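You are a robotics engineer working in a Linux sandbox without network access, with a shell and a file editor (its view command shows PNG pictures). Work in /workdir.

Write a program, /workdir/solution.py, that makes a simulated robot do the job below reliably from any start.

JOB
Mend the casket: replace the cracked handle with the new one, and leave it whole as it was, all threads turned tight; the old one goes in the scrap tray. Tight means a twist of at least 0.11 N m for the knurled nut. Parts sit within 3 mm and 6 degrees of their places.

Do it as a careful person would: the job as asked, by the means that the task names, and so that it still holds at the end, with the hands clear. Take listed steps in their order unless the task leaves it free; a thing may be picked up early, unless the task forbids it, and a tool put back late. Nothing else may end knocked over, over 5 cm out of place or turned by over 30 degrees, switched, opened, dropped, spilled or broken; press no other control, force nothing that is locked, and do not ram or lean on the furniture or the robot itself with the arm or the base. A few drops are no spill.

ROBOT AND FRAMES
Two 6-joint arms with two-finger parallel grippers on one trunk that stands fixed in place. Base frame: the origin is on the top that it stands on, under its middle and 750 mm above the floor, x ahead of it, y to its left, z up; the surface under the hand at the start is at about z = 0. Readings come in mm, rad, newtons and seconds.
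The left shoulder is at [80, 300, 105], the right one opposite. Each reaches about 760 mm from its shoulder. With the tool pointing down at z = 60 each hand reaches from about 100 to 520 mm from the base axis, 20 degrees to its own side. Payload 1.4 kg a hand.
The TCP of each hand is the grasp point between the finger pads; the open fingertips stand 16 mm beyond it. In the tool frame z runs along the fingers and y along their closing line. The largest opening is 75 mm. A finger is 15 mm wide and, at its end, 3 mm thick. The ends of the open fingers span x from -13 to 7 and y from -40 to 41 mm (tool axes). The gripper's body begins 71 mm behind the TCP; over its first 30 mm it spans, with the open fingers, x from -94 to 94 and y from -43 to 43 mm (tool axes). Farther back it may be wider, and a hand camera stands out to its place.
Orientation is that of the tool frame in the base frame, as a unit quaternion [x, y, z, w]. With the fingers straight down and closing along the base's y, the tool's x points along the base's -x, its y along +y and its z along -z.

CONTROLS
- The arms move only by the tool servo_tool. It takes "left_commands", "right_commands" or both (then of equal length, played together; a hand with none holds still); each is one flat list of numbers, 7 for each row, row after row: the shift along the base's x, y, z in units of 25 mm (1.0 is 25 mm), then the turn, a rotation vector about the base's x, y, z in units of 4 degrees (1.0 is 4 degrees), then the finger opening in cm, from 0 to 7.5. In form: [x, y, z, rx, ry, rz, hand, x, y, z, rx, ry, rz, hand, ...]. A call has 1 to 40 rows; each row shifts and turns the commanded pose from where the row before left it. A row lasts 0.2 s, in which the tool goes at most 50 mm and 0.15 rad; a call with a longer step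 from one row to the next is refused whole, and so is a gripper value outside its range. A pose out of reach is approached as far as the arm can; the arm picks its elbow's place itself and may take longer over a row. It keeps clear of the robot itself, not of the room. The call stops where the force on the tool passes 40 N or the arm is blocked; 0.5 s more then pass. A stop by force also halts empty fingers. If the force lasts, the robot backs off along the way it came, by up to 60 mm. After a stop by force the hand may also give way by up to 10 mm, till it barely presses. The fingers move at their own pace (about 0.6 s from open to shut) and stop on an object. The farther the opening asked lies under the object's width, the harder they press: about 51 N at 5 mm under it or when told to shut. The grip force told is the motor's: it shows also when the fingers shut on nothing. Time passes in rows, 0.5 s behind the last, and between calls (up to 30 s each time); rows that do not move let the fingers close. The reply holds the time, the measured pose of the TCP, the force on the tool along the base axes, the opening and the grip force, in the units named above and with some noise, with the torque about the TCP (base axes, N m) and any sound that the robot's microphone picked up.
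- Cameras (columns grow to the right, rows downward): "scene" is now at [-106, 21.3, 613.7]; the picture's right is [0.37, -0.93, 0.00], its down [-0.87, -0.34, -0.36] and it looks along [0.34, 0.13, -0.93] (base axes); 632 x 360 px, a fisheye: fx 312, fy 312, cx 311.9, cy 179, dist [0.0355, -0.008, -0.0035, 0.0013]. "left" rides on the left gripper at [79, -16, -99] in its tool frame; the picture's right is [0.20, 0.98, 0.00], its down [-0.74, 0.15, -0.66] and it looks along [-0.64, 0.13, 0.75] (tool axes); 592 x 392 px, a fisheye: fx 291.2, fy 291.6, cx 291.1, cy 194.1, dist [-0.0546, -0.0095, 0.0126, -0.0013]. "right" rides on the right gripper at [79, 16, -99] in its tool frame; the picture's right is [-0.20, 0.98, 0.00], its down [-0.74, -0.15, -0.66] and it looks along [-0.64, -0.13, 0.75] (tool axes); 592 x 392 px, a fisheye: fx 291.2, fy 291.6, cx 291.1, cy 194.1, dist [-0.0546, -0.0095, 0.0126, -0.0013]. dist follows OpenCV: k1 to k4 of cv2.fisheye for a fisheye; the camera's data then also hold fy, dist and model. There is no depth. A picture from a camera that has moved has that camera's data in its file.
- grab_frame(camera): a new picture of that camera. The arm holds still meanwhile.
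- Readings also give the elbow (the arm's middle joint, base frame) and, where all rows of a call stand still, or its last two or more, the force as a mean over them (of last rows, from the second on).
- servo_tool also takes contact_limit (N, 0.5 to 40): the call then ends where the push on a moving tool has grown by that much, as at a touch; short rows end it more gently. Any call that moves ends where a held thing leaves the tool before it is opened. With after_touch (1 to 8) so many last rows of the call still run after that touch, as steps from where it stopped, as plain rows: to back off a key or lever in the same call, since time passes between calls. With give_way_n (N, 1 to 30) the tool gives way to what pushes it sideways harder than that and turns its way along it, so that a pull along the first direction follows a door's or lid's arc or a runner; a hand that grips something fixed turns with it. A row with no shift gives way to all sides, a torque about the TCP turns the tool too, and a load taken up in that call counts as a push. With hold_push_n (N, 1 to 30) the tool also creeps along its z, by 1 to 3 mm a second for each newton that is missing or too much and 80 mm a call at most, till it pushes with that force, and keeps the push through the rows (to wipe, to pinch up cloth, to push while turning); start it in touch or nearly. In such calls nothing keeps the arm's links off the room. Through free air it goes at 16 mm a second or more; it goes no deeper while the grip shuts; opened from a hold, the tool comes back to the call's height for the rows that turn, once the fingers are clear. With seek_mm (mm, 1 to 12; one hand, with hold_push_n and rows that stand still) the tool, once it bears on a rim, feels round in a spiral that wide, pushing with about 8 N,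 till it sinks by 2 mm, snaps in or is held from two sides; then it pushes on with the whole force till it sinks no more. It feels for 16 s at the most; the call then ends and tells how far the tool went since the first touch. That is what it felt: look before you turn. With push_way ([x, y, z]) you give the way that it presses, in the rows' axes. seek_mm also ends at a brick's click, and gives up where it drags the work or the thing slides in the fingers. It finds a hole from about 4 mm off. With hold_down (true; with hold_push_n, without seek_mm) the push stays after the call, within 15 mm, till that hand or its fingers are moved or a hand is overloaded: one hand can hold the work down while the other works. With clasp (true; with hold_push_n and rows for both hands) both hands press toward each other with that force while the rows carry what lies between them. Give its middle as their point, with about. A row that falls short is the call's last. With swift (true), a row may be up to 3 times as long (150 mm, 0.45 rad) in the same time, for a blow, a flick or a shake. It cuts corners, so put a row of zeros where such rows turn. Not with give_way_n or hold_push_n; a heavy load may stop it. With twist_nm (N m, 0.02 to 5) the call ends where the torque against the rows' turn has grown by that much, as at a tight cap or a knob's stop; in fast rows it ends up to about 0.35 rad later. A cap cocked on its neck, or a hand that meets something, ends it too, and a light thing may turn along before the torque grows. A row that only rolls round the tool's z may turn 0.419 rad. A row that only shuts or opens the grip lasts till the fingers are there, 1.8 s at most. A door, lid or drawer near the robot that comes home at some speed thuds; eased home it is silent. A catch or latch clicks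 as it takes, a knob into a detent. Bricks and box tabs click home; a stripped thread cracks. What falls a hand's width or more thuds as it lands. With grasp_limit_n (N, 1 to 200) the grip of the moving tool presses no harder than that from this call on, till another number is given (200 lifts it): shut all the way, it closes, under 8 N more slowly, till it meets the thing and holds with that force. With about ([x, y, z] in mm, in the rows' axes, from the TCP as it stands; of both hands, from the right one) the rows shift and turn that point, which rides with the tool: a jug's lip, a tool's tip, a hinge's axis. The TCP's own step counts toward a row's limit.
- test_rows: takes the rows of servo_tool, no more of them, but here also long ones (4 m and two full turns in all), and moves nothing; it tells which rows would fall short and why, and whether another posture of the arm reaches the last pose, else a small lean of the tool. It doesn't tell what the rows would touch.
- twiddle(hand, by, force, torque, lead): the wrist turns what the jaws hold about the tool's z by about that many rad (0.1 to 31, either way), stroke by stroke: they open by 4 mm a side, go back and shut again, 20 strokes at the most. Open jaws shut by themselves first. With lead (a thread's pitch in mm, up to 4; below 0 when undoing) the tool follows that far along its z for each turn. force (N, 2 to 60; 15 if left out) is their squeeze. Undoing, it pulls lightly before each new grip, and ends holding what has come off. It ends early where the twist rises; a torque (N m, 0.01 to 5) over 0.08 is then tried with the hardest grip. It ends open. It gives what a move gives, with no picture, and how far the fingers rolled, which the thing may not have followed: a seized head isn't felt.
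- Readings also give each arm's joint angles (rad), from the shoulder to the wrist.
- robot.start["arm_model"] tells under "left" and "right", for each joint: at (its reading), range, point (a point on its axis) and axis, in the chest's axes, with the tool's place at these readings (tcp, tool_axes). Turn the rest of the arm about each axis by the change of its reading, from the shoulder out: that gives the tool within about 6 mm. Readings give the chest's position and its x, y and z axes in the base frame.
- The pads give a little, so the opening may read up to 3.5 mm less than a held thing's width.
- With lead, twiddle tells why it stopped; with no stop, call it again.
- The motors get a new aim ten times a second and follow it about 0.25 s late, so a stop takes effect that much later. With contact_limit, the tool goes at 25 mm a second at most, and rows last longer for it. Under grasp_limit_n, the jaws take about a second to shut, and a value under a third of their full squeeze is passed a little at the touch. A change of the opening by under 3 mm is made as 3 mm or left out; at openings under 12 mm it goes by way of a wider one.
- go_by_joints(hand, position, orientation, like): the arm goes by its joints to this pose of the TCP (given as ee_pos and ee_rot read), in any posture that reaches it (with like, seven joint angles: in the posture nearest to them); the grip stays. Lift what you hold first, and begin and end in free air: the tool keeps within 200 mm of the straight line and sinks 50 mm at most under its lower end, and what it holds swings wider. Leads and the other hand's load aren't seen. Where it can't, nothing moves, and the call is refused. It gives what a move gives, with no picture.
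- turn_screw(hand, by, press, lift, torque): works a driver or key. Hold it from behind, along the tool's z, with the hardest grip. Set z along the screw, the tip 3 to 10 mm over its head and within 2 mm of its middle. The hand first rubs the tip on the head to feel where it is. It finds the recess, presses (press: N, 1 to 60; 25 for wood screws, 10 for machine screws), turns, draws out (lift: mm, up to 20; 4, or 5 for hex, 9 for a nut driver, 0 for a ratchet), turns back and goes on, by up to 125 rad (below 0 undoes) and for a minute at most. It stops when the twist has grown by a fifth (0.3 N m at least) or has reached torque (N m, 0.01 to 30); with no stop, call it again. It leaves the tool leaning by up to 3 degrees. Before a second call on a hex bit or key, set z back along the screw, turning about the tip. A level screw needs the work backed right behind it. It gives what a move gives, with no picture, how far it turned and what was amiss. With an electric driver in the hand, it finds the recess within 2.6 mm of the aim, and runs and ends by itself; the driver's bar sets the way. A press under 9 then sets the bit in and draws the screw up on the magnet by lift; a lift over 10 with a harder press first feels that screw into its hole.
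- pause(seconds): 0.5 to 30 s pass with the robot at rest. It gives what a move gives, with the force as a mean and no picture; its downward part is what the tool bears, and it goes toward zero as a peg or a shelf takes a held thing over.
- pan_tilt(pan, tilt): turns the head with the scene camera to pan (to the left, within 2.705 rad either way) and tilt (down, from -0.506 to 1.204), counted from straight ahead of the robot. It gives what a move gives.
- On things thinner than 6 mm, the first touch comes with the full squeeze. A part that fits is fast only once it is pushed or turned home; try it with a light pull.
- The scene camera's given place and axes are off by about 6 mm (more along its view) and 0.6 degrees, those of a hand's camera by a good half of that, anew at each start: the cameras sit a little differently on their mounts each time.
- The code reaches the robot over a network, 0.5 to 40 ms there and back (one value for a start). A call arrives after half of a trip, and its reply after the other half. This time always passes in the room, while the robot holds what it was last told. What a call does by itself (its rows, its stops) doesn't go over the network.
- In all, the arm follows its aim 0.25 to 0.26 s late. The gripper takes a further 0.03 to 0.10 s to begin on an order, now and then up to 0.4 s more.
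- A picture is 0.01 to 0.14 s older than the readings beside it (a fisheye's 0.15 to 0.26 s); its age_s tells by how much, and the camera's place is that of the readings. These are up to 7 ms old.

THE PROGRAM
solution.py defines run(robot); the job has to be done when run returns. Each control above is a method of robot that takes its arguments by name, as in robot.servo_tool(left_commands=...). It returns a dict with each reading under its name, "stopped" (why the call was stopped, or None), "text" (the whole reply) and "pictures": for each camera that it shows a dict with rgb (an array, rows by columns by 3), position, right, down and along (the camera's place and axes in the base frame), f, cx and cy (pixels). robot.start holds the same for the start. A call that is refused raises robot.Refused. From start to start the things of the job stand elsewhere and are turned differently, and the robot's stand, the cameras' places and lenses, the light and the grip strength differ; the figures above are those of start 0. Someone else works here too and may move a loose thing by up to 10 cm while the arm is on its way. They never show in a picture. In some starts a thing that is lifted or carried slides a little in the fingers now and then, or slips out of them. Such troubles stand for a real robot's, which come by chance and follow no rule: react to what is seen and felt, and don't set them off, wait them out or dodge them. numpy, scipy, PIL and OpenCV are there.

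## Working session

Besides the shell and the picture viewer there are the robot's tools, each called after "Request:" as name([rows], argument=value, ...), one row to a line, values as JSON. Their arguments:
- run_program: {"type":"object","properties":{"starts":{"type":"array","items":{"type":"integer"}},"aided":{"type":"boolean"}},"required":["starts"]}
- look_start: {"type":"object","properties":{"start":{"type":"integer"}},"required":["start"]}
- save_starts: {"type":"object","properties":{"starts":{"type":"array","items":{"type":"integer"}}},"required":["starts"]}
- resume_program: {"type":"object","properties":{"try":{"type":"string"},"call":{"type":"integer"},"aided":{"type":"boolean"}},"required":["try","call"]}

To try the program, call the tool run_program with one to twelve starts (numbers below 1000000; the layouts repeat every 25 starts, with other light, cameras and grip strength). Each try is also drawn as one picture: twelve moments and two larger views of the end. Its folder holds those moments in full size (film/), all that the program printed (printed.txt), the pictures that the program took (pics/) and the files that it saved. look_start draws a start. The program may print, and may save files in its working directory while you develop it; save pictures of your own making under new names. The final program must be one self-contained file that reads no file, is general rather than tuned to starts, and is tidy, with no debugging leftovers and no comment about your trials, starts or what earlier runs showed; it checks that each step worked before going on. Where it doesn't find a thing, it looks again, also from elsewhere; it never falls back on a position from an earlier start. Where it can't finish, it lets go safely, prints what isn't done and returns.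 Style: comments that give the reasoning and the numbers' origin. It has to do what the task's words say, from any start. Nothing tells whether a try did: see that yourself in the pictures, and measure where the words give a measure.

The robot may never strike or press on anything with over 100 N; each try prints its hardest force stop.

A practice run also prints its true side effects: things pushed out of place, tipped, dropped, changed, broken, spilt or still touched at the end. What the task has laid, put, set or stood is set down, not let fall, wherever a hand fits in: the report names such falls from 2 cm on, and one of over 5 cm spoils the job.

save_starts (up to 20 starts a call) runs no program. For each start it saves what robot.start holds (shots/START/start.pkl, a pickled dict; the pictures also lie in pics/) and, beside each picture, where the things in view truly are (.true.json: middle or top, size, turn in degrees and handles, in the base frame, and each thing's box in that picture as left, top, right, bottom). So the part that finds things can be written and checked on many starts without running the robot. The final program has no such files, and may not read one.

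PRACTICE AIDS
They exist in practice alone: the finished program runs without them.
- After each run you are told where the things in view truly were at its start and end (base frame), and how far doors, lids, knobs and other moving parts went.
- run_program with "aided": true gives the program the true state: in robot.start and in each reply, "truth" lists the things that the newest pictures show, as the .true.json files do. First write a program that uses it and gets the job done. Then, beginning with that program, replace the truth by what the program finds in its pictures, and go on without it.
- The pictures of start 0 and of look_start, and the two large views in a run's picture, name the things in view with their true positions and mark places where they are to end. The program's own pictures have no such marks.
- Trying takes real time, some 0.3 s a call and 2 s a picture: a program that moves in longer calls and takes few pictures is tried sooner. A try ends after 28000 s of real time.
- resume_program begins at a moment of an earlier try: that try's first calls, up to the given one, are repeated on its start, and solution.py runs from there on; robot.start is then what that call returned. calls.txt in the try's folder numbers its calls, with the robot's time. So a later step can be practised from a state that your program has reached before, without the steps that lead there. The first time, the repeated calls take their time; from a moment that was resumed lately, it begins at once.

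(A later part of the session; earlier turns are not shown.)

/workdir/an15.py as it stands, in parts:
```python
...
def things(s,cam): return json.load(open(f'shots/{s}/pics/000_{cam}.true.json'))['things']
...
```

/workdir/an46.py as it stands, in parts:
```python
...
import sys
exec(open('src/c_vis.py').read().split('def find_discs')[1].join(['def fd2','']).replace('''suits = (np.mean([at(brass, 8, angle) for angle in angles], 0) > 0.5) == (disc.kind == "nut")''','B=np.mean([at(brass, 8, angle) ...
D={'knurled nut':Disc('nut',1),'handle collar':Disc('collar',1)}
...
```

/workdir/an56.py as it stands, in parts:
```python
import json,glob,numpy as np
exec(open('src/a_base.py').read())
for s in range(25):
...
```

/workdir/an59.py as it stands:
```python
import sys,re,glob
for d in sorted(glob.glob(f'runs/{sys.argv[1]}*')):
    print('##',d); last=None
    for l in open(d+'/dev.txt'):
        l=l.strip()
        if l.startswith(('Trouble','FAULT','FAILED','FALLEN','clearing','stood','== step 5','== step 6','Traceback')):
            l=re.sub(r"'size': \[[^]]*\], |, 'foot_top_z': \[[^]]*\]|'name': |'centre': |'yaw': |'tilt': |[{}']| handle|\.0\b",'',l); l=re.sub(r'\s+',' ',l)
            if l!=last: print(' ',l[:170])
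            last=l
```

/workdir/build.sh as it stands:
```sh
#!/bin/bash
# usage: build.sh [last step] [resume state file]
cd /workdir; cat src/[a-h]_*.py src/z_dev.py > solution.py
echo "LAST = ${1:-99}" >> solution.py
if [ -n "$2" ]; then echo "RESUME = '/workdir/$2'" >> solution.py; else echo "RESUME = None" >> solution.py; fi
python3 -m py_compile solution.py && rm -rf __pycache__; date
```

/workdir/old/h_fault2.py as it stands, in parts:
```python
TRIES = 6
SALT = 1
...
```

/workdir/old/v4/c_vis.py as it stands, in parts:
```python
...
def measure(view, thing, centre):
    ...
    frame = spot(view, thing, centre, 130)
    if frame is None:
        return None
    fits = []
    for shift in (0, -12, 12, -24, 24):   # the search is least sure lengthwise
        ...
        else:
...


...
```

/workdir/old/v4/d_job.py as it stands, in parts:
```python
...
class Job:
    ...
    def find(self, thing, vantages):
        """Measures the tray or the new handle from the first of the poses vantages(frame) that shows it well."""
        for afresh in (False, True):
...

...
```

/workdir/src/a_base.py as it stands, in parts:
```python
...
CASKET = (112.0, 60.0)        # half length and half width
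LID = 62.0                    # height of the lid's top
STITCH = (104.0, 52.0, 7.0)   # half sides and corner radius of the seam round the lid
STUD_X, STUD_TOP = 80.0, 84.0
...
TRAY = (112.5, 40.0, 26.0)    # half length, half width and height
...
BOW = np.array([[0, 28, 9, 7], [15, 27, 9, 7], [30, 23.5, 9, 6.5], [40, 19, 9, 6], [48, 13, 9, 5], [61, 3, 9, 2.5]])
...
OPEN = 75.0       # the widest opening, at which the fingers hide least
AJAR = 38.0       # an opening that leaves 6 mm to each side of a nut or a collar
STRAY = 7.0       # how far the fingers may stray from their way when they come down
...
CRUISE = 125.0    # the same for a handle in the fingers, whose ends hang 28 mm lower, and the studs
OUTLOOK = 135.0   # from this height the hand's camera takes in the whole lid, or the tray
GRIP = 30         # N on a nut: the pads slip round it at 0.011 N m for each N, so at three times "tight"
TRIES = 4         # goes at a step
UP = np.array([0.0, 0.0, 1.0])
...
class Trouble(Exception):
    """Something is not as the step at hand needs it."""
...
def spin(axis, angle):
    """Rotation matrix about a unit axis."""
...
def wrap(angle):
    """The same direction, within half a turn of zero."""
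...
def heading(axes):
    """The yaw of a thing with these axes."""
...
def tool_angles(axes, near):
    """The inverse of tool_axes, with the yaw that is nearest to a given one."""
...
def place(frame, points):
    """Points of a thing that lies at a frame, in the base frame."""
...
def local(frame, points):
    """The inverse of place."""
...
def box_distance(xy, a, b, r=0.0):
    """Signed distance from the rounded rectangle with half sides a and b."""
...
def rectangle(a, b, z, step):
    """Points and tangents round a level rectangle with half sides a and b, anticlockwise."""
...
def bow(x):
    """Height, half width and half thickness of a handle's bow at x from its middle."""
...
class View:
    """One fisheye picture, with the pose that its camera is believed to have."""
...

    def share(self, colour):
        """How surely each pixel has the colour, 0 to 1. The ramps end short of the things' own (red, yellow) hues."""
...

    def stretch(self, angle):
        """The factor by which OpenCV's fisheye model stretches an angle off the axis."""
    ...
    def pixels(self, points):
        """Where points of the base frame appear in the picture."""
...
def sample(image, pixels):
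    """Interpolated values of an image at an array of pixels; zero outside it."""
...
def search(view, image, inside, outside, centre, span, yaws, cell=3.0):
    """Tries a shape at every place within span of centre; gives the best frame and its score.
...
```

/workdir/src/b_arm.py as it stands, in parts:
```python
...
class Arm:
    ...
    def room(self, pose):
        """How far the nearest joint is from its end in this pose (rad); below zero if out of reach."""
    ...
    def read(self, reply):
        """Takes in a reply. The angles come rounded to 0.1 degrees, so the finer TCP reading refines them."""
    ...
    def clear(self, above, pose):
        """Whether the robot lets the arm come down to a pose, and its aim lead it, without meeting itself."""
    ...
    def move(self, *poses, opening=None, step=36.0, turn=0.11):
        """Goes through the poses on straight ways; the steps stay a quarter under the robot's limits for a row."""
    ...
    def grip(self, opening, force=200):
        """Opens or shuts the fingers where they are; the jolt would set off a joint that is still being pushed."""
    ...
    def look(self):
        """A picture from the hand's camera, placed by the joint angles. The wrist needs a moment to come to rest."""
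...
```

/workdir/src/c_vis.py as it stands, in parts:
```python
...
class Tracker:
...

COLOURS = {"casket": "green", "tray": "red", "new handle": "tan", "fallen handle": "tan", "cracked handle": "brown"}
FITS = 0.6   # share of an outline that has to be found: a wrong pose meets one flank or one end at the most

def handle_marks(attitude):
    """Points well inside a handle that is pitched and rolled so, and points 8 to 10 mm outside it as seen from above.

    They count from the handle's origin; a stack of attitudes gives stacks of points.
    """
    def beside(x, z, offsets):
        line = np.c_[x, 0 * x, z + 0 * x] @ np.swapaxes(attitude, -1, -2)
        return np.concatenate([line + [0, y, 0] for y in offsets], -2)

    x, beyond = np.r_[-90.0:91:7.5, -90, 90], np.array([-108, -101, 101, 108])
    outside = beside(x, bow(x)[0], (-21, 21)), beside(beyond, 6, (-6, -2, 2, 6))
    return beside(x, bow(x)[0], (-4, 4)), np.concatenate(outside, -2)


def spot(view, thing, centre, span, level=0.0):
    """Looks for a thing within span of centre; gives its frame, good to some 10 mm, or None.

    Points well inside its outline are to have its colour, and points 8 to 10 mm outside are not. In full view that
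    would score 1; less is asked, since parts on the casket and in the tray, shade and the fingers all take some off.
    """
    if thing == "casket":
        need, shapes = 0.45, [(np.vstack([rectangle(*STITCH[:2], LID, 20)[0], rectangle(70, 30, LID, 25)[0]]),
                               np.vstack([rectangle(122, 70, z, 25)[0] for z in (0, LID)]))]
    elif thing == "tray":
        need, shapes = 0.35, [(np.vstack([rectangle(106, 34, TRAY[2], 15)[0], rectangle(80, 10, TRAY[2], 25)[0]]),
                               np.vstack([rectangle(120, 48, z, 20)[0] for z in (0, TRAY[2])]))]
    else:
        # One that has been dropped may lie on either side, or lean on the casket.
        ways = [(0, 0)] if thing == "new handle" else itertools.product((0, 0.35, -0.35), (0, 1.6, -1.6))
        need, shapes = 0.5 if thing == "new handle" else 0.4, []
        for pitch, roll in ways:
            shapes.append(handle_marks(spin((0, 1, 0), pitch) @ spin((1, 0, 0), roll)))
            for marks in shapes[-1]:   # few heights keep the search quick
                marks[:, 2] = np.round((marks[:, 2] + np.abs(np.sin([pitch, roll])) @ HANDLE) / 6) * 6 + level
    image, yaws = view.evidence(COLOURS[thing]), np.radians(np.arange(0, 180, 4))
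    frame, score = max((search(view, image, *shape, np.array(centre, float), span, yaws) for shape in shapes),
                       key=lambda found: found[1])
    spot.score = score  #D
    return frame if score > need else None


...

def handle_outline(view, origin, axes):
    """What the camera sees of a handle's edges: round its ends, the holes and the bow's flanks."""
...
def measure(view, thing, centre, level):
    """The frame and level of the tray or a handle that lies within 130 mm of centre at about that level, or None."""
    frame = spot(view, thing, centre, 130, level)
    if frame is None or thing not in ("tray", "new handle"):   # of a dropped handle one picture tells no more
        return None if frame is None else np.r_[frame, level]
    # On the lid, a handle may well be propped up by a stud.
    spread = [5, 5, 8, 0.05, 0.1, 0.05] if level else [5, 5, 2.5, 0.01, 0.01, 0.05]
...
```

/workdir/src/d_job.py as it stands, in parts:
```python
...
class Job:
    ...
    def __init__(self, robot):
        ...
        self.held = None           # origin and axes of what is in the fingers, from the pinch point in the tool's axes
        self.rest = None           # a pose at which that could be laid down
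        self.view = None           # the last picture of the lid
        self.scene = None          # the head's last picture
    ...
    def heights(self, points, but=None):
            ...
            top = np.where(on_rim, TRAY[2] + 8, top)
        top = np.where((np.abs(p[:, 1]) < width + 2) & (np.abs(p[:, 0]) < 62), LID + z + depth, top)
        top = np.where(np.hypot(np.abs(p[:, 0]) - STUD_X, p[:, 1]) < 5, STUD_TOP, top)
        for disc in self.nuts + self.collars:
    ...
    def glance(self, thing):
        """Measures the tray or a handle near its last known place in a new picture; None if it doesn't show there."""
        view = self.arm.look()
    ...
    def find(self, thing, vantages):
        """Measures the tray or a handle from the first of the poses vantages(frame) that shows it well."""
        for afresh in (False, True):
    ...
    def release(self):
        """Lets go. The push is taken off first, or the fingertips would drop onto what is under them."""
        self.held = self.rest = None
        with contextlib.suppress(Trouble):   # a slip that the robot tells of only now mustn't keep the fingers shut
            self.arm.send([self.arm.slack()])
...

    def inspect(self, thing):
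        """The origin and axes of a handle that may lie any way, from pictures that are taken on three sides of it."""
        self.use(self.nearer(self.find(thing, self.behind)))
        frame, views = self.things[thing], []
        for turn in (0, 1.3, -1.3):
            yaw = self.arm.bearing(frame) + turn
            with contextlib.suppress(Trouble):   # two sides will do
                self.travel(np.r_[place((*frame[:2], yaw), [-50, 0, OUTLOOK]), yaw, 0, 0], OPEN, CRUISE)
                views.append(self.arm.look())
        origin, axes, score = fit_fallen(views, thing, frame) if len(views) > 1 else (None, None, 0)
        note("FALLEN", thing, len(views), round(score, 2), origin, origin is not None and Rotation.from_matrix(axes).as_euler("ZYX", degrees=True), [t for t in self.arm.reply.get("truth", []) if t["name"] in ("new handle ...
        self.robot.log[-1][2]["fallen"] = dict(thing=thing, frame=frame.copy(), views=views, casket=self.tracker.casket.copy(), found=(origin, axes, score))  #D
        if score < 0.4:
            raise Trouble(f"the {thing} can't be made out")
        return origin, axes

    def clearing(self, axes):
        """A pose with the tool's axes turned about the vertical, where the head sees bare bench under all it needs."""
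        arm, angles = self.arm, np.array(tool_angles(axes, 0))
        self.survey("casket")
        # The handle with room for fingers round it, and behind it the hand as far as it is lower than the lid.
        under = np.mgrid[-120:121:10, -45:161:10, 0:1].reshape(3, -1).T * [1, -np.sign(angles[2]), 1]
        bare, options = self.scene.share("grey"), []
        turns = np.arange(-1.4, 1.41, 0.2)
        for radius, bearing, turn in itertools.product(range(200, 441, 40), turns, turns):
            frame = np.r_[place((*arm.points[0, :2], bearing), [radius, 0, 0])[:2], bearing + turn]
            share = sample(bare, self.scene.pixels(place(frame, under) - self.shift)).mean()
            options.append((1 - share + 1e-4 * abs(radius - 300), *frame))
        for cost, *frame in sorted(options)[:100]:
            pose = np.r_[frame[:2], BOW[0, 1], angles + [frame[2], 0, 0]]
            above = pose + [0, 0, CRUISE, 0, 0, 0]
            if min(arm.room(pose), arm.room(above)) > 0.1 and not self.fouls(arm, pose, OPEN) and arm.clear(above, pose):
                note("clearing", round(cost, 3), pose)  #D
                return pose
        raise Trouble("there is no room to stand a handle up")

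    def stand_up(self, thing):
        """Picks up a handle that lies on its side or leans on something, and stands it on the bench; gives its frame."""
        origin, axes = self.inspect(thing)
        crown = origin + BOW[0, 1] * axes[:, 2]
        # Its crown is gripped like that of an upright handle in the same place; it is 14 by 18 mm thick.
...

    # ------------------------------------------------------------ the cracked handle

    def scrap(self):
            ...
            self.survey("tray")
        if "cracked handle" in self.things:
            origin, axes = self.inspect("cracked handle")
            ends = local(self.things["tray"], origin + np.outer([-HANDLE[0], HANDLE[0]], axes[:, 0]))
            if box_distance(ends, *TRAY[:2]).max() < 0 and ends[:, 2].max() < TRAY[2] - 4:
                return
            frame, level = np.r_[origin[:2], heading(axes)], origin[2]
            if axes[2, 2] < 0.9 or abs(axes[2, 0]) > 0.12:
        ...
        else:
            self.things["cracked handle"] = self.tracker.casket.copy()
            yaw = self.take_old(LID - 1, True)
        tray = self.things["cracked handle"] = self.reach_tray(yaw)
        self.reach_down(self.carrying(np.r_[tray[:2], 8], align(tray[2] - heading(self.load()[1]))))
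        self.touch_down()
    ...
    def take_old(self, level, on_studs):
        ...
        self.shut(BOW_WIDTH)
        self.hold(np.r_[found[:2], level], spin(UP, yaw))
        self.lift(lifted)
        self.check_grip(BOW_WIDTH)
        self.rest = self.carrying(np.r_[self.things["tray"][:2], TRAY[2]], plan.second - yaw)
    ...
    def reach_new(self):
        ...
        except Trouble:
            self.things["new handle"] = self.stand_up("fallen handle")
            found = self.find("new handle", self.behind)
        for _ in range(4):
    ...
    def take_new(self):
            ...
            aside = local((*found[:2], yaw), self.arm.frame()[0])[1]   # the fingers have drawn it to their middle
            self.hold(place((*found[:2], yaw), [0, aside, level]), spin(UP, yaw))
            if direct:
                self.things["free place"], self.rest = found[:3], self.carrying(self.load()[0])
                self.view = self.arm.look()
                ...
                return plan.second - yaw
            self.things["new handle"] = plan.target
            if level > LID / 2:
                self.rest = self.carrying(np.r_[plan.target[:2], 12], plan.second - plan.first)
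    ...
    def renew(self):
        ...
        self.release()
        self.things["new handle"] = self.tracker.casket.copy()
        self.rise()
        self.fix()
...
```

View /workdir/pics/m1.png

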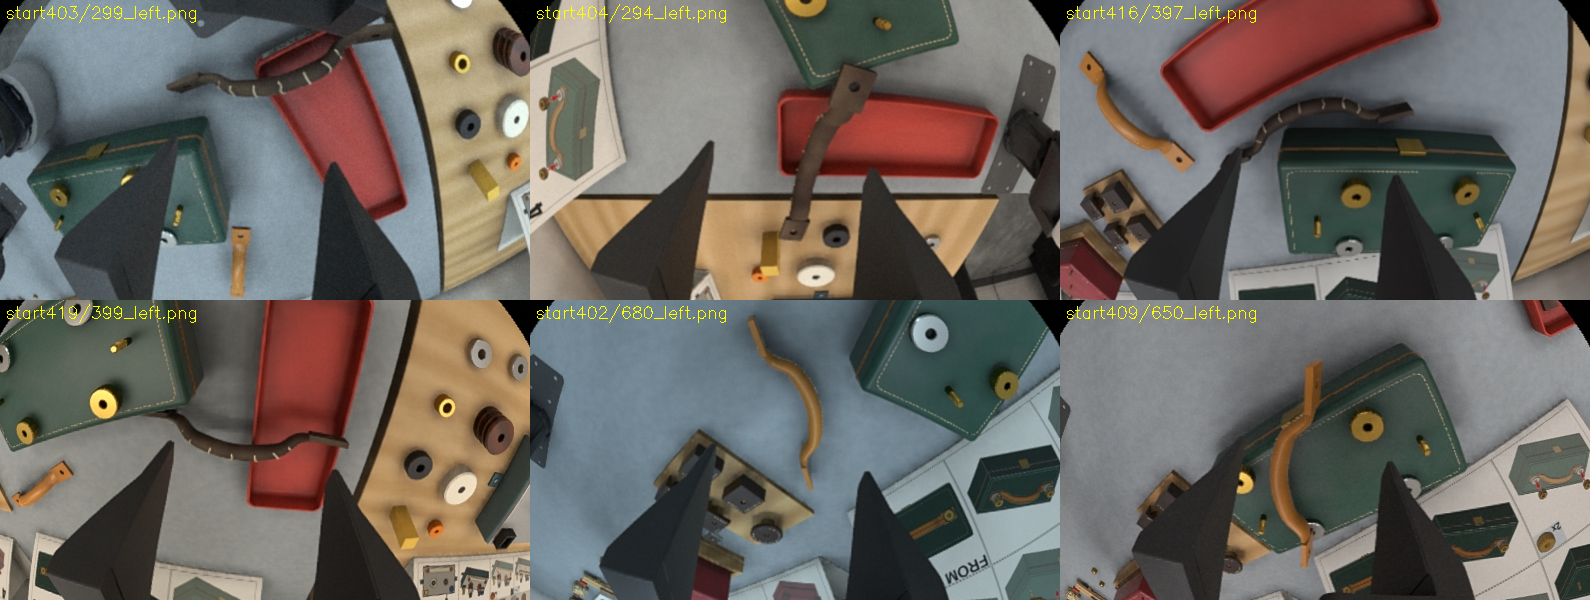

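```bash
cd /workdir && cat > /tmp/edit2.py <<'EOF'
def sub(path, old, new):
    s = open(path).read()
    assert s.count(old) == 1, (path, s.count(old), old[:60])
    open(path, 'w').write(s.replace(old, new))

s = open('src/c_vis.py').read()
a, b = s.index('def handle_marks('), s.index('def handle_outline(')
s = s[:a] + '''def handle_marks(attitude):
    """Points well inside a handle that is pitched and rolled so, and points 8 to 10 mm outside it as seen from above.

    They count from the handle's origin; a stack of attitudes gives stacks of points.
    """
    def beside(x, z, offsets):
        line = np.c_[x, 0 * x, z + 0 * x] @ np.swapaxes(attitude, -1, -2)
        return np.concatenate([line + [0, y, 0] for y in offsets], -2)

    x, beyond = np.r_[-90.0:91:7.5, -90, 90], np.array([-108, -101, 101, 108])
    outside = beside(x, bow(x)[0], (-21, 21)), beside(beyond, 6, (-6, -2, 2, 6))
    return beside(x, bow(x)[0], (-4, 4)), np.concatenate(outside, -2)


def spot(view, thing, centre, span, level=0.0):
    """Looks for a thing within span of centre; gives its frame, good to some 10 mm, or None.

    Points well inside its outline are to have its colour, and points 8 to 10 mm outside are not. In full view that
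    would score 1; less is asked, since parts on the casket and in the tray, shade and the fingers all take some off.
    """
    if thing == "casket":
        need = 0.45
        inside = np.vstack([rectangle(*STITCH[:2], LID, 20)[0], rectangle(70, 30, LID, 25)[0]])
        outside = np.vstack([rectangle(122, 70, z, 25)[0] for z in (0, LID)])
    elif thing == "tray":
        need = 0.35
        inside = np.vstack([rectangle(106, 34, TRAY[2], 15)[0], rectangle(80, 10, TRAY[2], 25)[0]])
        outside = np.vstack([rectangle(120, 48, z, 20)[0] for z in (0, TRAY[2])])
    else:
        need = 0.5   # its heights are rounded, as the search takes the longer the more there are
        inside, outside = (np.c_[p[:, :2], np.round(p[:, 2] / 6) * 6 + level] for p in handle_marks(np.eye(3)))
    yaws = np.radians(np.arange(0, 180, 4))
    frame, score = search(view, view.evidence(thing), inside, outside, np.array(centre, float), span, yaws)
    spot.score = score  #D
    return frame if score > need else None


def fit_fallen(views, thing, centre, span):
    """The origin and axes of a handle that lies any way within span of centre, and their score as in spot.

    The pictures are to be from different sides. Poses are drawn at random, and then ever closer round the best.
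    """
    random, images = np.random.default_rng(0), [view.evidence(thing) for view in views]

    def seen(images, points):
        return np.mean([sample(image, view.pixels(points)) for view, image in zip(views, images)], 0)

    # Its crown is one of the points that stand out in its colour in all pictures.
    points = np.r_[centre[:2], 55] + random.uniform(-1, 1, (8 * span ** 2, 3)) * [span, span, 50]
    points = points[np.argsort(-seen([image - cv2.blur(image, (61, 61)) for image in images], points))[:1000]]
    poses = np.c_[np.repeat(points, 24, 0), random.normal(size=(24000, 3)) * [np.pi, 0.25, 1.5]]   # yaw, pitch, roll
    for narrowing in np.geomspace(1, 0.04, 16):
        yaws = Rotation.from_rotvec(np.outer(poses[:, 3], UP)).as_matrix()
        attitudes = Rotation.from_euler("YX", poses[:, 4:]).as_matrix()
        axes = yaws @ attitudes
        origins = poses[:, :3] - BOW[0, 1] * axes[..., 2]
        inside, outside = (marks @ yaws.transpose(0, 2, 1) + origins[:, None] for marks in handle_marks(attitudes))
        scores = seen(images, inside).mean(1) - seen(images, outside).mean(1) - (inside[..., 2].min(1) < -8)
        best = np.argsort(-scores)[:100]
        poses = np.repeat(poses[best], 20, 0) + narrowing * random.normal(size=(2000, 6)) * [9, 9, 9, 0.1, 0.12, 0.7]
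    return origins[best[0]], axes[best[0]], scores[best[0]]


''' + s[b:]
a = s.index('COLOURS = {'); s = s[:a] + s[s.index('\n', a) + 1:]
old = s[s.index('    if frame is None or thing not in ("tray"'):s.index('    # On the lid, a handle may well be propped')]
s = s.replace(old, '    if frame is None:\n        return None\n')
s = s.replace('The frame and level of the tray or a handle that lies', 'The frame and level of the tray or the new handle that lies')
open('src/c_vis.py', 'w').write(s)

s = open('src/a_base.py').read()
a, b = s.index('    def share(self, colour):'), s.index('    def stretch(self, angle):')
s = s[:a] + '''    def share(self, thing):
        """How surely each pixel has a thing's colour, 0 to 1. The ramps end short of its own (red, yellow) hue."""
        def ramp(value, low, high):
            return np.clip((value - low) / (high - low), 0, 1).astype(np.float32)

        red, yellow = self.red, self.yellow
        if thing == "casket":       # green: -0.15 to -0.29, 0.13
            return ramp(yellow - red, 0.1, 0.22) * ramp(red, -0.02, -0.08)
        if thing == "new handle":   # tan: 0.40, 0.55
            return ramp(np.minimum(red / 0.4, yellow / 0.55), 0.15, 0.85)
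        if thing == "tray":         # red: 0.8, 0.1
            return ramp(red - yellow, 0.1, 0.6)
        if thing == "nut":          # brass: 0.2, over 0.6
            return ramp(yellow - np.abs(red), 0.2, 0.45) * ramp(red, -0.08, 0.02)
        if thing == "bench":        # grey, lit or in shade
            return ramp(np.hypot(red, yellow), 0.14, 0.08) * ramp(np.abs(self.light + 0.1), 0.5, 0.35)
        # the cracked handle, brown: 0.19, 0.18 and half as bright as the bench
        return ramp(np.minimum(red, yellow), 0.04, 0.12) * ramp(red, 0.5, 0.35) * ramp(self.light, -0.15, -0.4)

    def evidence(self, thing):
        """How far each pixel speaks for a thing; what is hidden speaks neither for it nor against it."""
        return (self.share(thing) - 0.35) * self.clear

''' + s[b:]
open('src/a_base.py', 'w').write(s)
s = open('src/c_vis.py').read()
for o, n in (('green', 'casket'), ('red', 'tray'), ('brass', 'nut')):
    assert s.count(f'share("{o}")') == 1
    s = s.replace(f'share("{o}")', f'share("{n}")')
open('src/c_vis.py', 'w').write(s)

s = open('src/d_job.py').read()
a, b = s.index('    def inspect(self'), s.index('    # ------------------------------------------------------------ the cracked handle')
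s = s[:a] + '''    def inspect(self, thing):
        """The origin and axes of a handle that lies any way near its last known place, seen from three sides.

        Farther off it is not looked for: from afar, other people's brown parts could pass for it.
        """
        self.use(self.nearer(self.things[thing]))
        origin, foot = self.things[thing], self.arm.points[0, :2]
        for span in (170, 50):   # it may have rolled off the lid; the second look is right at it
            bearing, views = self.arm.bearing(origin), []
            middle = place((*foot, bearing), [np.clip(np.linalg.norm(origin[:2] - foot), 170, 420), 0, 0])
            for yaw in bearing + np.array([1.3, 0, -1.3]):
                self.travel(np.r_[place((*middle[:2], yaw), [-50, 0, OUTLOOK]), yaw, 0, 0], OPEN, CRUISE)
                views.append(self.arm.look())
            self.robot.log[-1][2]["fallen"] = dict(thing=thing, centre=origin.copy(), span=span, views=[(v.pos, v.axes, v.clear.astype(bool)) for v in views], casket=self.tracker.casket.copy())  #D
            origin, axes, score = fit_fallen(views, thing, origin, span)
            note("FALLEN", thing, round(score, 2), (origin + 17.5 * axes[:, 2]).round(), Rotation.from_matrix(axes).as_euler("ZYX", degrees=True).round(), [t for t in self.arm.reply.get("truth", []) if t["name"] == thing])  #D
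            if score < (0.3 if span > 50 else 0.5):
                raise Trouble(f"the {thing} is nowhere to be seen")
        self.things[thing] = np.r_[origin[:2], heading(axes)]
        return origin, axes

    def pick_pose(self, origin, axes):
        """The pose in which the fingers get round the bow of a fallen handle with the least in their way."""
        arm, options, bearing = self.arm, [], self.arm.bearing(origin)
        for x, way, lean, tilt in itertools.product((0, 15, -15, 30, -30), (1, -1), (0, 0.15, 0.3, -0.2),
                                                    (0, 0.2, -0.2, 0.4, -0.4)):
            a, b = (origin + axes @ [at, 0, bow(at)[0]] for at in (x - way, x + way))
            pose = np.r_[a[:2], max(a[2] - 2, 7), bearing + wrap(np.arctan2(*(b - a)[1::-1]) - bearing), lean, tilt]
            deep = np.mean([self.fouls(arm, pose, opening, "handle") for opening in (24, AJAR, AJAR + STRAY)])
            options.append((deep + 0.05 * abs(x) + 5 * abs(lean) + 15 * abs(tilt), *pose))
        for cost, *pose in sorted(options):
            if cost < 25 and arm.room(pose) > 0.07 and arm.clear(self.aloft(np.array(pose), CRUISE), np.array(pose)):
                note("pick", round(cost, 1), np.array(pose))  #D
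                return np.array(pose)
        raise Trouble("a handle has fallen out of reach")

    def clearing(self, lean, tilt):
        """A pose for setting down a handle, with that lean and tilt, where the head sees bare bench under it all."""
        self.survey("casket")
        arm, bare, options = self.arm, self.scene.share("bench"), []
        # The handle with room for fingers round it, and behind it the hand as far as it is lower than the lid.
        under = np.mgrid[-120:121:10, -45:46 + 100 * abs(tilt):10, 0:1].reshape(3, -1).T * [1, np.copysign(1, -tilt), 1]
        for radius, turn in itertools.product(range(200, 441, 30), np.arange(-1.8, 1.81, 0.2)):
            if min(arm.room([*arm.points[0, :2] + [radius, 0], z, turn, lean, tilt]) for z in (20, CRUISE)) > 0.1:
                for bearing in np.arange(-1.4, 1.41, 0.1):   # farther round, the grey floor might pass for the bench
                    frame = np.r_[place((*arm.points[0, :2], bearing), [radius, 0, 0])[:2], bearing + turn]
                    taken = 1 - sample(bare, self.scene.pixels(place(frame, under) - self.shift)).mean()
                    options.append((taken + 1e-4 * abs(radius - 300), *frame))
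        for cost, x, y, yaw in sorted(options):
            pose, above = (np.array([x, y, z, yaw, lean, tilt]) for z in (BOW[0, 1], CRUISE))
            if cost < 0.12 and not self.fouls(arm, pose, AJAR) and arm.clear(above, pose):
                note("clearing", round(cost, 3), pose)  #D
                return pose
        raise Trouble("there is no room to stand a handle up")

    def stand_up(self, thing, origin, axes):
        """Picks up a handle that lies on its side or leans on something, and sets it upright on the bench."""
        arm, pose = self.arm, self.pick_pose(origin, axes)
        self.travel(pose + [0, 0, 35, 0, 0, 0], AJAR - 4, CRUISE)
        self.reach_down(pose)
        arm.grip(0)
        self.check_grip(15, 5)   # the bow is 14 by 18 mm thick
        self.hold(origin, axes)
        self.load_name, self.rest = thing, pose
        self.rise(HIGH)
        # Tilted by 1.2 the gripper's body just clears the bench. From 0.66 short of upright a handle rights itself.
        _, lean, tilt = tool_angles(self.held[1].T, 0)
        pose = self.clearing(lean, np.clip(tilt, -1.2, 1.2))
        self.travel(np.r_[pose[:2], HIGH, pose[3], 0, 0])
        arm.move(np.r_[pose[:2], CRUISE, pose[3:]], pose + [0, 0, 15, 0, 0, 0], step=20)
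        self.touch_down()
        note("stood", arm.pose(), arm.width)  #D
        self.release()
        # A finger may now be under the bow, so they are drawn out lengthwise.
        arm.move(arm.pose() - np.r_[45 * arm.frame()[1][:, 2], 0, 0, 0], step=10)

    def recover(self, thing):
        """Finds a handle that has been dropped and sees to it that it stands upright; gives its level.

        None tells that it is the cracked one and lies in the tray, where any way up will do.
        """
        for _ in range(3):
            origin, axes = self.inspect(thing)
            ends = local(self.things["tray"], origin + np.outer([-STUD_X, STUD_X], axes[:, 0]))
            if thing == "cracked handle" and box_distance(ends, *TRAY[:2]).max() < 0 and origin[2] < TRAY[2] - 6:
                return None
            if axes[2, 2] > 0.85 and abs(axes[2, 0]) < 0.1:   # the pictures tell its roll to 0.3, its pitch to 0.05
                return origin[2]
            self.stand_up(thing, origin, axes)
        raise Trouble(f"the {thing} doesn't stand up")

''' + s[b:]
a, b = s.index('''        if "cracked handle" in self.things:
'''), s.index('''        else:
            self.things["cracked handle"] = self.tracker.casket.copy()''')
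s = s[:a] + '''        if "cracked handle" in self.things:
            level = self.recover("cracked handle")
            if level is None:
                return
            yaw = self.take_old(level - 2, False)
''' + s[b:]
open('src/d_job.py', 'w').write(s)
P = 'src/d_job.py'
sub(P, '''        tray = self.things["cracked handle"] = self.reach_tray(yaw)
''', '''        tray = self.reach_tray(yaw)
''')
sub(P, '''            self.things["new handle"] = self.stand_up("fallen handle")
''', '''            self.recover("new handle")
''')
sub(P, '''        self.hold(np.r_[found[:2], level], spin(UP, yaw))
        self.lift(lifted)''', '''        self.hold(np.r_[found[:2], level], spin(UP, yaw))
        self.load_name = "cracked handle"
        self.lift(lifted)''')
sub(P, '''            self.hold(place((*found[:2], yaw), [0, aside, level]), spin(UP, yaw))
''', '''            self.hold(place((*found[:2], yaw), [0, aside, level]), spin(UP, yaw))
            self.load_name = "new handle"
''')
sub(P, '''            self.things["new handle"] = plan.target
''', '')
sub(P, '''        self.things["new handle"] = self.tracker.casket.copy()
''', '')
sub(P, '''        self.held = self.rest = None
''', '''        if self.load_name:   # laid down or lost, this is where to look for it
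            self.things[self.load_name] = np.r_[self.load()[0][:2], heading(self.load()[1])]
        self.held = self.load_name = self.rest = None
''')
sub(P, '''        self.rest = None           # a pose at which that could be laid down
''', '''        self.load_name = None      # which handle that is, if it is one
        self.rest = None           # a pose at which it could be laid down
''')
sub(P, '''        top = np.where((np.abs(p[:, 1]) < width + 2) & (np.abs(p[:, 0]) < 62), LID + z + depth, top)
''', '''        if but != "handle":
            top = np.where((np.abs(p[:, 1]) < width + 2) & (np.abs(p[:, 0]) < 62), LID + z + depth, top)
''')
sub(P, 'Measures the tray or a handle near its last known place in a new picture; None if it doesn\'t show there.', 'Measures the tray or the new handle near its last known place in a new picture; None if it isn\'t there.')
sub(P, 'Measures the tray or a handle from the first', 'Measures the tray or the new handle from the first')
sub('src/a_base.py', '''GRIP = 30 ''', '''HIGH = 170.0      # and from this one a handle that hangs askew in the fingers clears the studs
GRIP = 30 ''')
EOF
python3 /tmp/edit2.py && sed -i 's/^TRIES = 6/TRIES = 5/' old/h_fault2.py && sed -i "s/'FALLEN','clearing'/'FALLEN','pick ','clearing'/" an59.py && cp old/h_fault2.py src/; ./build.sh 6; rm src/h_fault2.py; grep -n "170" src/d_job.py | cut -c1-140
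```

```text
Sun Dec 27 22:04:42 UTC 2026
97:        away = np.r_[arm.points[0, :2] + [230, 110 * side], 170, 0.45 * side, 0.2, 0]
738:        for span in (170, 50):   # it may have rolled off the lid; the second look is right at it
740:            middle = place((*foot, bearing), [np.clip(np.linalg.norm(origin[:2] - foot), 170, 420), 0, 0])
```

```bash
cd /workdir && python3 - <<'EOF'
s=open('src/d_job.py').read()
s=s.replace("and origin[2] < TRAY[2] - 6:","and ends[:, 2].max() < TRAY[2] - 4:")
s=s.replace("[230, 110 * side], 170,","[230, 110 * side], HIGH,")
open('src/d_job.py','w').write(s)
EOF
cp old/h_fault2.py src/; ./build.sh 6; rm src/h_fault2.py; cat > an60.py <<'EOF'
# offline smoke test of pick_pose / clearing with a logged start
import pickle,glob,time,numpy as np,solution as S
S.note=print
class R:
    Refused=Exception
    def test_rows(s,**k): return {'text':''}
for d in sorted(glob.glob('runs/033_*')):
    L=pickle.load(open(d+'/log.pkl','rb')); st=pickle.load(open(d+'/state5.pkl','rb')); r=R(); r.start=L[0][2]
    job=S.Job(r); job.things=st['things']; job.shift=st['shift']; job.arm=job.arms[st['side']]
    for a,v in zip(job.arms,st['arms']): a.tracker.state=v[7]; a.offsets=v[1]
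    for x,at in zip(job.nuts+job.collars,st['discs']): x.at=at
    job.scene=S.View([e[2]['pictures']['scene'] for e in L[1:] if e[0]=='grab_frame' and 'scene' in e[2]['pictures']][0]); job.survey=lambda t:None
    print(d,job.tracker.casket.round(1)); t=time.time()
    for lean,tilt in ((0,1.2),(0,-1.2),(0.35,0)):
        try: job.clearing(lean,tilt)
        except S.Trouble as e: print(e)
    c=job.tracker.casket
    try: job.pick_pose(S.place(c,[0,-130,12]),S.spin(S.UP,c[2])@S.spin((1,0,0),-1.67))
    except S.Trouble as e: print(e)
    print(round(time.time()-t,1))
EOF
python3 an60.py
```

```text
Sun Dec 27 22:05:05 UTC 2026
runs/033_start201 [384.8 109.7  -1.2]
clearing 0.001 [240.57  72.94  28.    -1.5    0.     1.2 ]
clearing 0.001 [137.87  20.67  28.    -0.9    0.    -1.2 ]
clearing 0.001 [109.59  14.32  28.    -1.6    0.35   0.  ]
pick 1.5 [282.15  89.65   7.35  -1.08   0.15   0.  ]
4.3
runs/033_start203 [158.   35.1   1.1]
clearing 0.075 [480.25 169.97  28.    -2.1    0.     1.2 ]
clearing 0.072 [480.25 169.97  28.     1.1    0.    -1.2 ]
clearing 0.008 [432.33 224.51  28.     0.8    0.35   0.  ]
pick 1.5 [243.01 -35.14   7.65  -1.67   0.     0.  ]
4.5
runs/033_start204 [334.7 135.4  -1.1]
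clearing 0.011 [240.17  72.84  28.    -1.3    0.     1.2 ]
clearing 0.013 [104.09  43.78  28.    -0.8    0.    -1.2 ]
clearing 0.001 [137.47  20.57  28.    -1.9    0.35   0.  ]
pick 1.5 [234.06 106.87   7.35  -0.99   0.15   0.  ]
3.9
runs/033_start205 [275.1 135.6   1.4]
clearing 0.036 [ 219.64 -110.1    28.     -1.8     0.      1.2 ]
clearing 0.049 [ 134.99 -133.6    28.     -0.4     0.     -1.2 ]
clearing 0.001 [109.49  14.22  28.    -1.6    0.35   0.  ]
pick 1.5 [376.67  92.66   7.65  -1.38   0.     0.  ]
3.8
runs/033_start207 [329.9 119.7  -1.5]
clearing 0.005 [216.49  55.97  28.    -1.4    0.     1.2 ]
clearing 0.028 [114.19 -15.34  28.    -1.     0.    -1.2 ]
clearing 0.001 [109.09  14.22  28.    -1.8    0.35   0.  ]
pick 1.5 [225.4  124.94   7.35  -1.32   0.15   0.  ]
4.0
runs/033_start210 [285.4 149.9   1.5]
clearing 0.014 [ 219.44 -110.1    28.     -2.      0.      1.2 ]
clearing 0.024 [ 134.79 -133.6    28.     -0.4     0.     -1.2 ]
clearing 0.001 [137.57  20.57  28.    -1.7    0.35   0.  ]
pick 1.5 [389.47 113.47   7.65  -1.31   0.     0.  ]
3.7
runs/033_start215 [377.2 129.8   1.1]
clearing 0.005 [241.04 113.49  28.    -1.8    0.     1.2 ]
clearing 0.024 [98.99 73.35 28.   -0.8   0.   -1.2 ]
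clearing 0.001 [109.19  14.22  28.    -1.8    0.35   0.  ]
pick 1.5 [458.66  55.52   7.65  -1.72   0.     0.  ]
3.2
runs/033_start217 [217.6  89.6  -1.3]
clearing 0.049 [ 134.79 -133.7    28.     -2.4     0.      1.2 ]
clearing 0.086 [ 134.79 -133.7    28.     -0.6     0.     -1.2 ]
clearing 0.001 [109.29  14.12  28.    -1.4    0.35   0.  ]
pick 1.5 [114.06  74.74   7.35  -1.13   0.15   0.  ]
3.9
runs/033_start222 [322.2 122.3   1.4]
clearing 0.02 [216.59  56.17  28.    -1.4    0.     1.2 ]
clearing 0.046 [98.99 73.55 28.   -0.8   0.   -1.2 ]
clearing 0.001 [137.47  20.77  28.    -1.9    0.35   0.  ]
pick 1.5 [423.88  79.64   7.65  -1.37   0.     0.  ]
4.2
runs/033_start232 [330.4 119.3  -1.5]
clearing 0.006 [216.69  55.97  28.    -1.4    0.     1.2 ]
clearing 0.032 [114.39 -15.34  28.    -1.     0.    -1.2 ]
clearing 0.001 [109.29  14.22  28.    -1.6    0.35   0.  ]
pick 1.5 [225.91 124.44   7.35  -1.32   0.15   0.  ]
4.1
runs/033_start242 [217.3  90.   -1.3]
clearing 0.059 [ 134.69 -133.6    28.     -2.4     0.      1.2 ]
clearing 0.094 [ 134.69 -133.6    28.     -0.6     0.     -1.2 ]
clearing 0.001 [109.19  14.22  28.    -1.2    0.35   0.  ]
pick 1.5 [113.75  75.41   7.35  -1.13   0.15   0.  ]
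4.2
runs/033_start257 [329.2 118.9  -1.5]
clearing 0.005 [216.69  55.97  28.    -1.4    0.     1.2 ]
clearing 0.029 [114.39 -15.34  28.    -1.     0.    -1.2 ]
clearing 0.001 [109.29  14.22  28.    -1.8    0.35   0.  ]
pick 1.5 [224.76 124.21   7.35  -1.32   0.15   0.  ]
5.1
```

```bash
cd /workdir && cat >> an60.py <<'EOF'
EOF
cat > an61.py <<'EOF'
import pickle,glob,time,numpy as np,cv2,solution as S
S.note=lambda *a:None
class R:
    Refused=Exception
    def test_rows(s,**k): return {'text':''}
ims=[]
for d in ['runs/033_start203','runs/033_start205','runs/033_start217','runs/033_start222','runs/032_start216','runs/032_start209']:
    L=pickle.load(open(d+'/log.pkl','rb')); st=pickle.load(open(d+'/state5.pkl','rb')); r=R(); r.start=L[0][2]
    job=S.Job(r); job.things=st['things']; job.shift=st['shift']; job.arm=job.arms[st['side']]
    for a,v in zip(job.arms,st['arms']): a.tracker.state=v[7]; a.offsets=v[1]
    for x,at in zip(job.nuts+job.collars,st['discs']): x.at=at
    v=job.scene=S.View([e[2]['pictures']['scene'] for e in L[1:] if e[0]=='grab_frame' and 'scene' in e[2]['pictures']][0]); job.survey=lambda t:None
    im=(v.rgb[...,::-1]*(0.55+0.75*v.share('bench'))[...,None]).clip(0,255).astype(np.uint8).copy()
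    for tilt,col in ((1.2,(0,0,255)),(-1.2,(255,0,0))):
        try: p=job.clearing(0,tilt)
        except S.Trouble as e: print(d,e); continue
        f=np.r_[p[:2],p[3]]; s=-np.sign(tilt)
        for box in ([(-94,-12),(94,-12),(94,12),(-94,12)],[(-94,75),(50,75),(50,165),(-94,165)]):
            cv2.polylines(im,[v.pixels(S.place(f,np.c_[np.array(box)*[1,s],np.zeros(4)])-job.shift).round().astype(np.int32)],True,col,1)
    ims.append(im[:300,60:560])
cv2.imwrite('pics/m1.png',np.vstack([np.hstack(ims[:3]),np.hstack(ims[3:])]))
EOF
python3 an61.py
```

```text
(no output)
```

View /workdir/pics/m1.png

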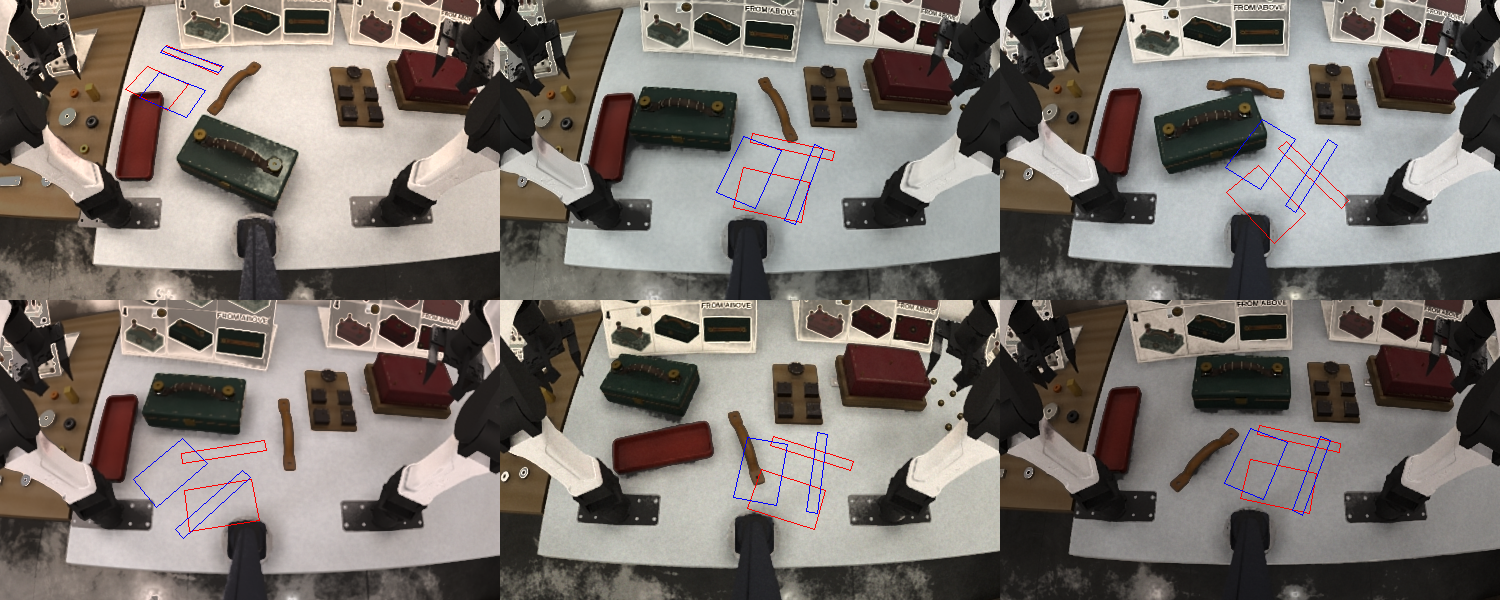

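```bash
cd /workdir && python3 - <<'EOF'
s=open('src/d_job.py').read()
a,b=s.index('    def clearing(self'),s.index('    def stand_up(self')
s=s[:a]+'''    def clearing(self, lean, tilt):
        """A pose for setting down a handle, with that lean and tilt, where the head sees bare bench under it all."""
        self.survey("casket")
        arm, bare, options = self.arm, self.scene.share("bench"), []
        # The handle with room for fingers round it, and behind it the hand as far as it is lower than the lid.
        under = np.mgrid[-120:121:10, -40:41 + 115 * abs(tilt):10, 0:1].reshape(3, -1).T * [1, np.copysign(1, -tilt), 1]
        weights = 1 / (20 + np.abs(under[:, 1]))   # the farther back, the higher the hand is
        for radius, turn in itertools.product(range(200, 441, 30), np.arange(-1.8, 1.81, 0.2)):
            if min(arm.room([*arm.points[0, :2] + [radius, 0], z, turn, lean, tilt]) for z in (20, CRUISE)) > 0.1:
                for bearing in np.arange(-1.4, 1.41, 0.1):   # farther round, the grey floor might pass for the bench
                    frame = np.r_[place((*arm.points[0, :2], bearing), [radius, 0, 0])[:2], bearing + turn]
                    points = place(frame, under)
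                    taken = 1 - np.average(sample(bare, self.scene.pixels(points - self.shift)), weights=weights)
                    if taken < 0.1 and box_distance(local(self.tracker.casket, points), *CASKET).min() > 0:
                        options.append((taken + 1e-4 * abs(radius - 300), *frame))
        for cost, x, y, yaw in sorted(options):
            pose, above = (np.array([x, y, z, yaw, lean, tilt]) for z in (BOW[0, 1], CRUISE))
            if not self.fouls(arm, pose, AJAR) and arm.clear(above, pose):
                note("clearing", round(cost, 3), pose)  #D
                return pose
        raise Trouble("there is no room to stand a handle up")

'''+s[b:]
open('src/d_job.py','w').write(s)
EOF
cp old/h_fault2.py src/; ./build.sh 6; rm src/h_fault2.py; python3 an60.py | grep -v "pick\|0.35\|^[0-9]" | head -24
```

```text
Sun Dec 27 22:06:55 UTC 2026
runs/033_start201 [384.8 109.7  -1.2]
clearing 0.001 [240.57  72.94  28.    -1.5    0.     1.2 ]
clearing 0.001 [137.87  20.67  28.    -0.9    0.    -1.2 ]
runs/033_start203 [158.   35.1   1.1]
clearing 0.04 [480.25 169.97  28.    -2.1    0.     1.2 ]
clearing 0.039 [480.25 169.97  28.     1.1    0.    -1.2 ]
runs/033_start204 [334.7 135.4  -1.1]
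clearing 0.009 [216.59  55.97  28.    -1.4    0.     1.2 ]
clearing 0.012 [109.19  14.22  28.    -1.     0.    -1.2 ]
runs/033_start205 [275.1 135.6   1.4]
clearing 0.025 [ 177.9  -123.97   28.     -2.1     0.      1.2 ]
clearing 0.035 [ 134.99 -133.6    28.     -0.6     0.     -1.2 ]
runs/033_start207 [329.9 119.7  -1.5]
clearing 0.007 [216.49  55.97  28.    -1.4    0.     1.2 ]
clearing 0.031 [ 134.59 -133.6    28.     -0.4     0.     -1.2 ]
runs/033_start210 [285.4 149.9   1.5]
clearing 0.014 [ 219.44 -110.1    28.     -2.      0.      1.2 ]
clearing 0.021 [ 134.79 -133.6    28.     -0.4     0.     -1.2 ]
runs/033_start215 [377.2 129.8   1.1]
clearing 0.005 [221.52  96.34  28.    -1.5    0.     1.2 ]
clearing 0.018 [143.24  85.63  28.    -0.4    0.    -1.2 ]
runs/033_start217 [217.6  89.6  -1.3]
clearing 0.088 [467.95 258.97  28.    -1.7    0.     1.2 ]
clearing 0.089 [467.95 258.97  28.     1.5    0.    -1.2 ]
```

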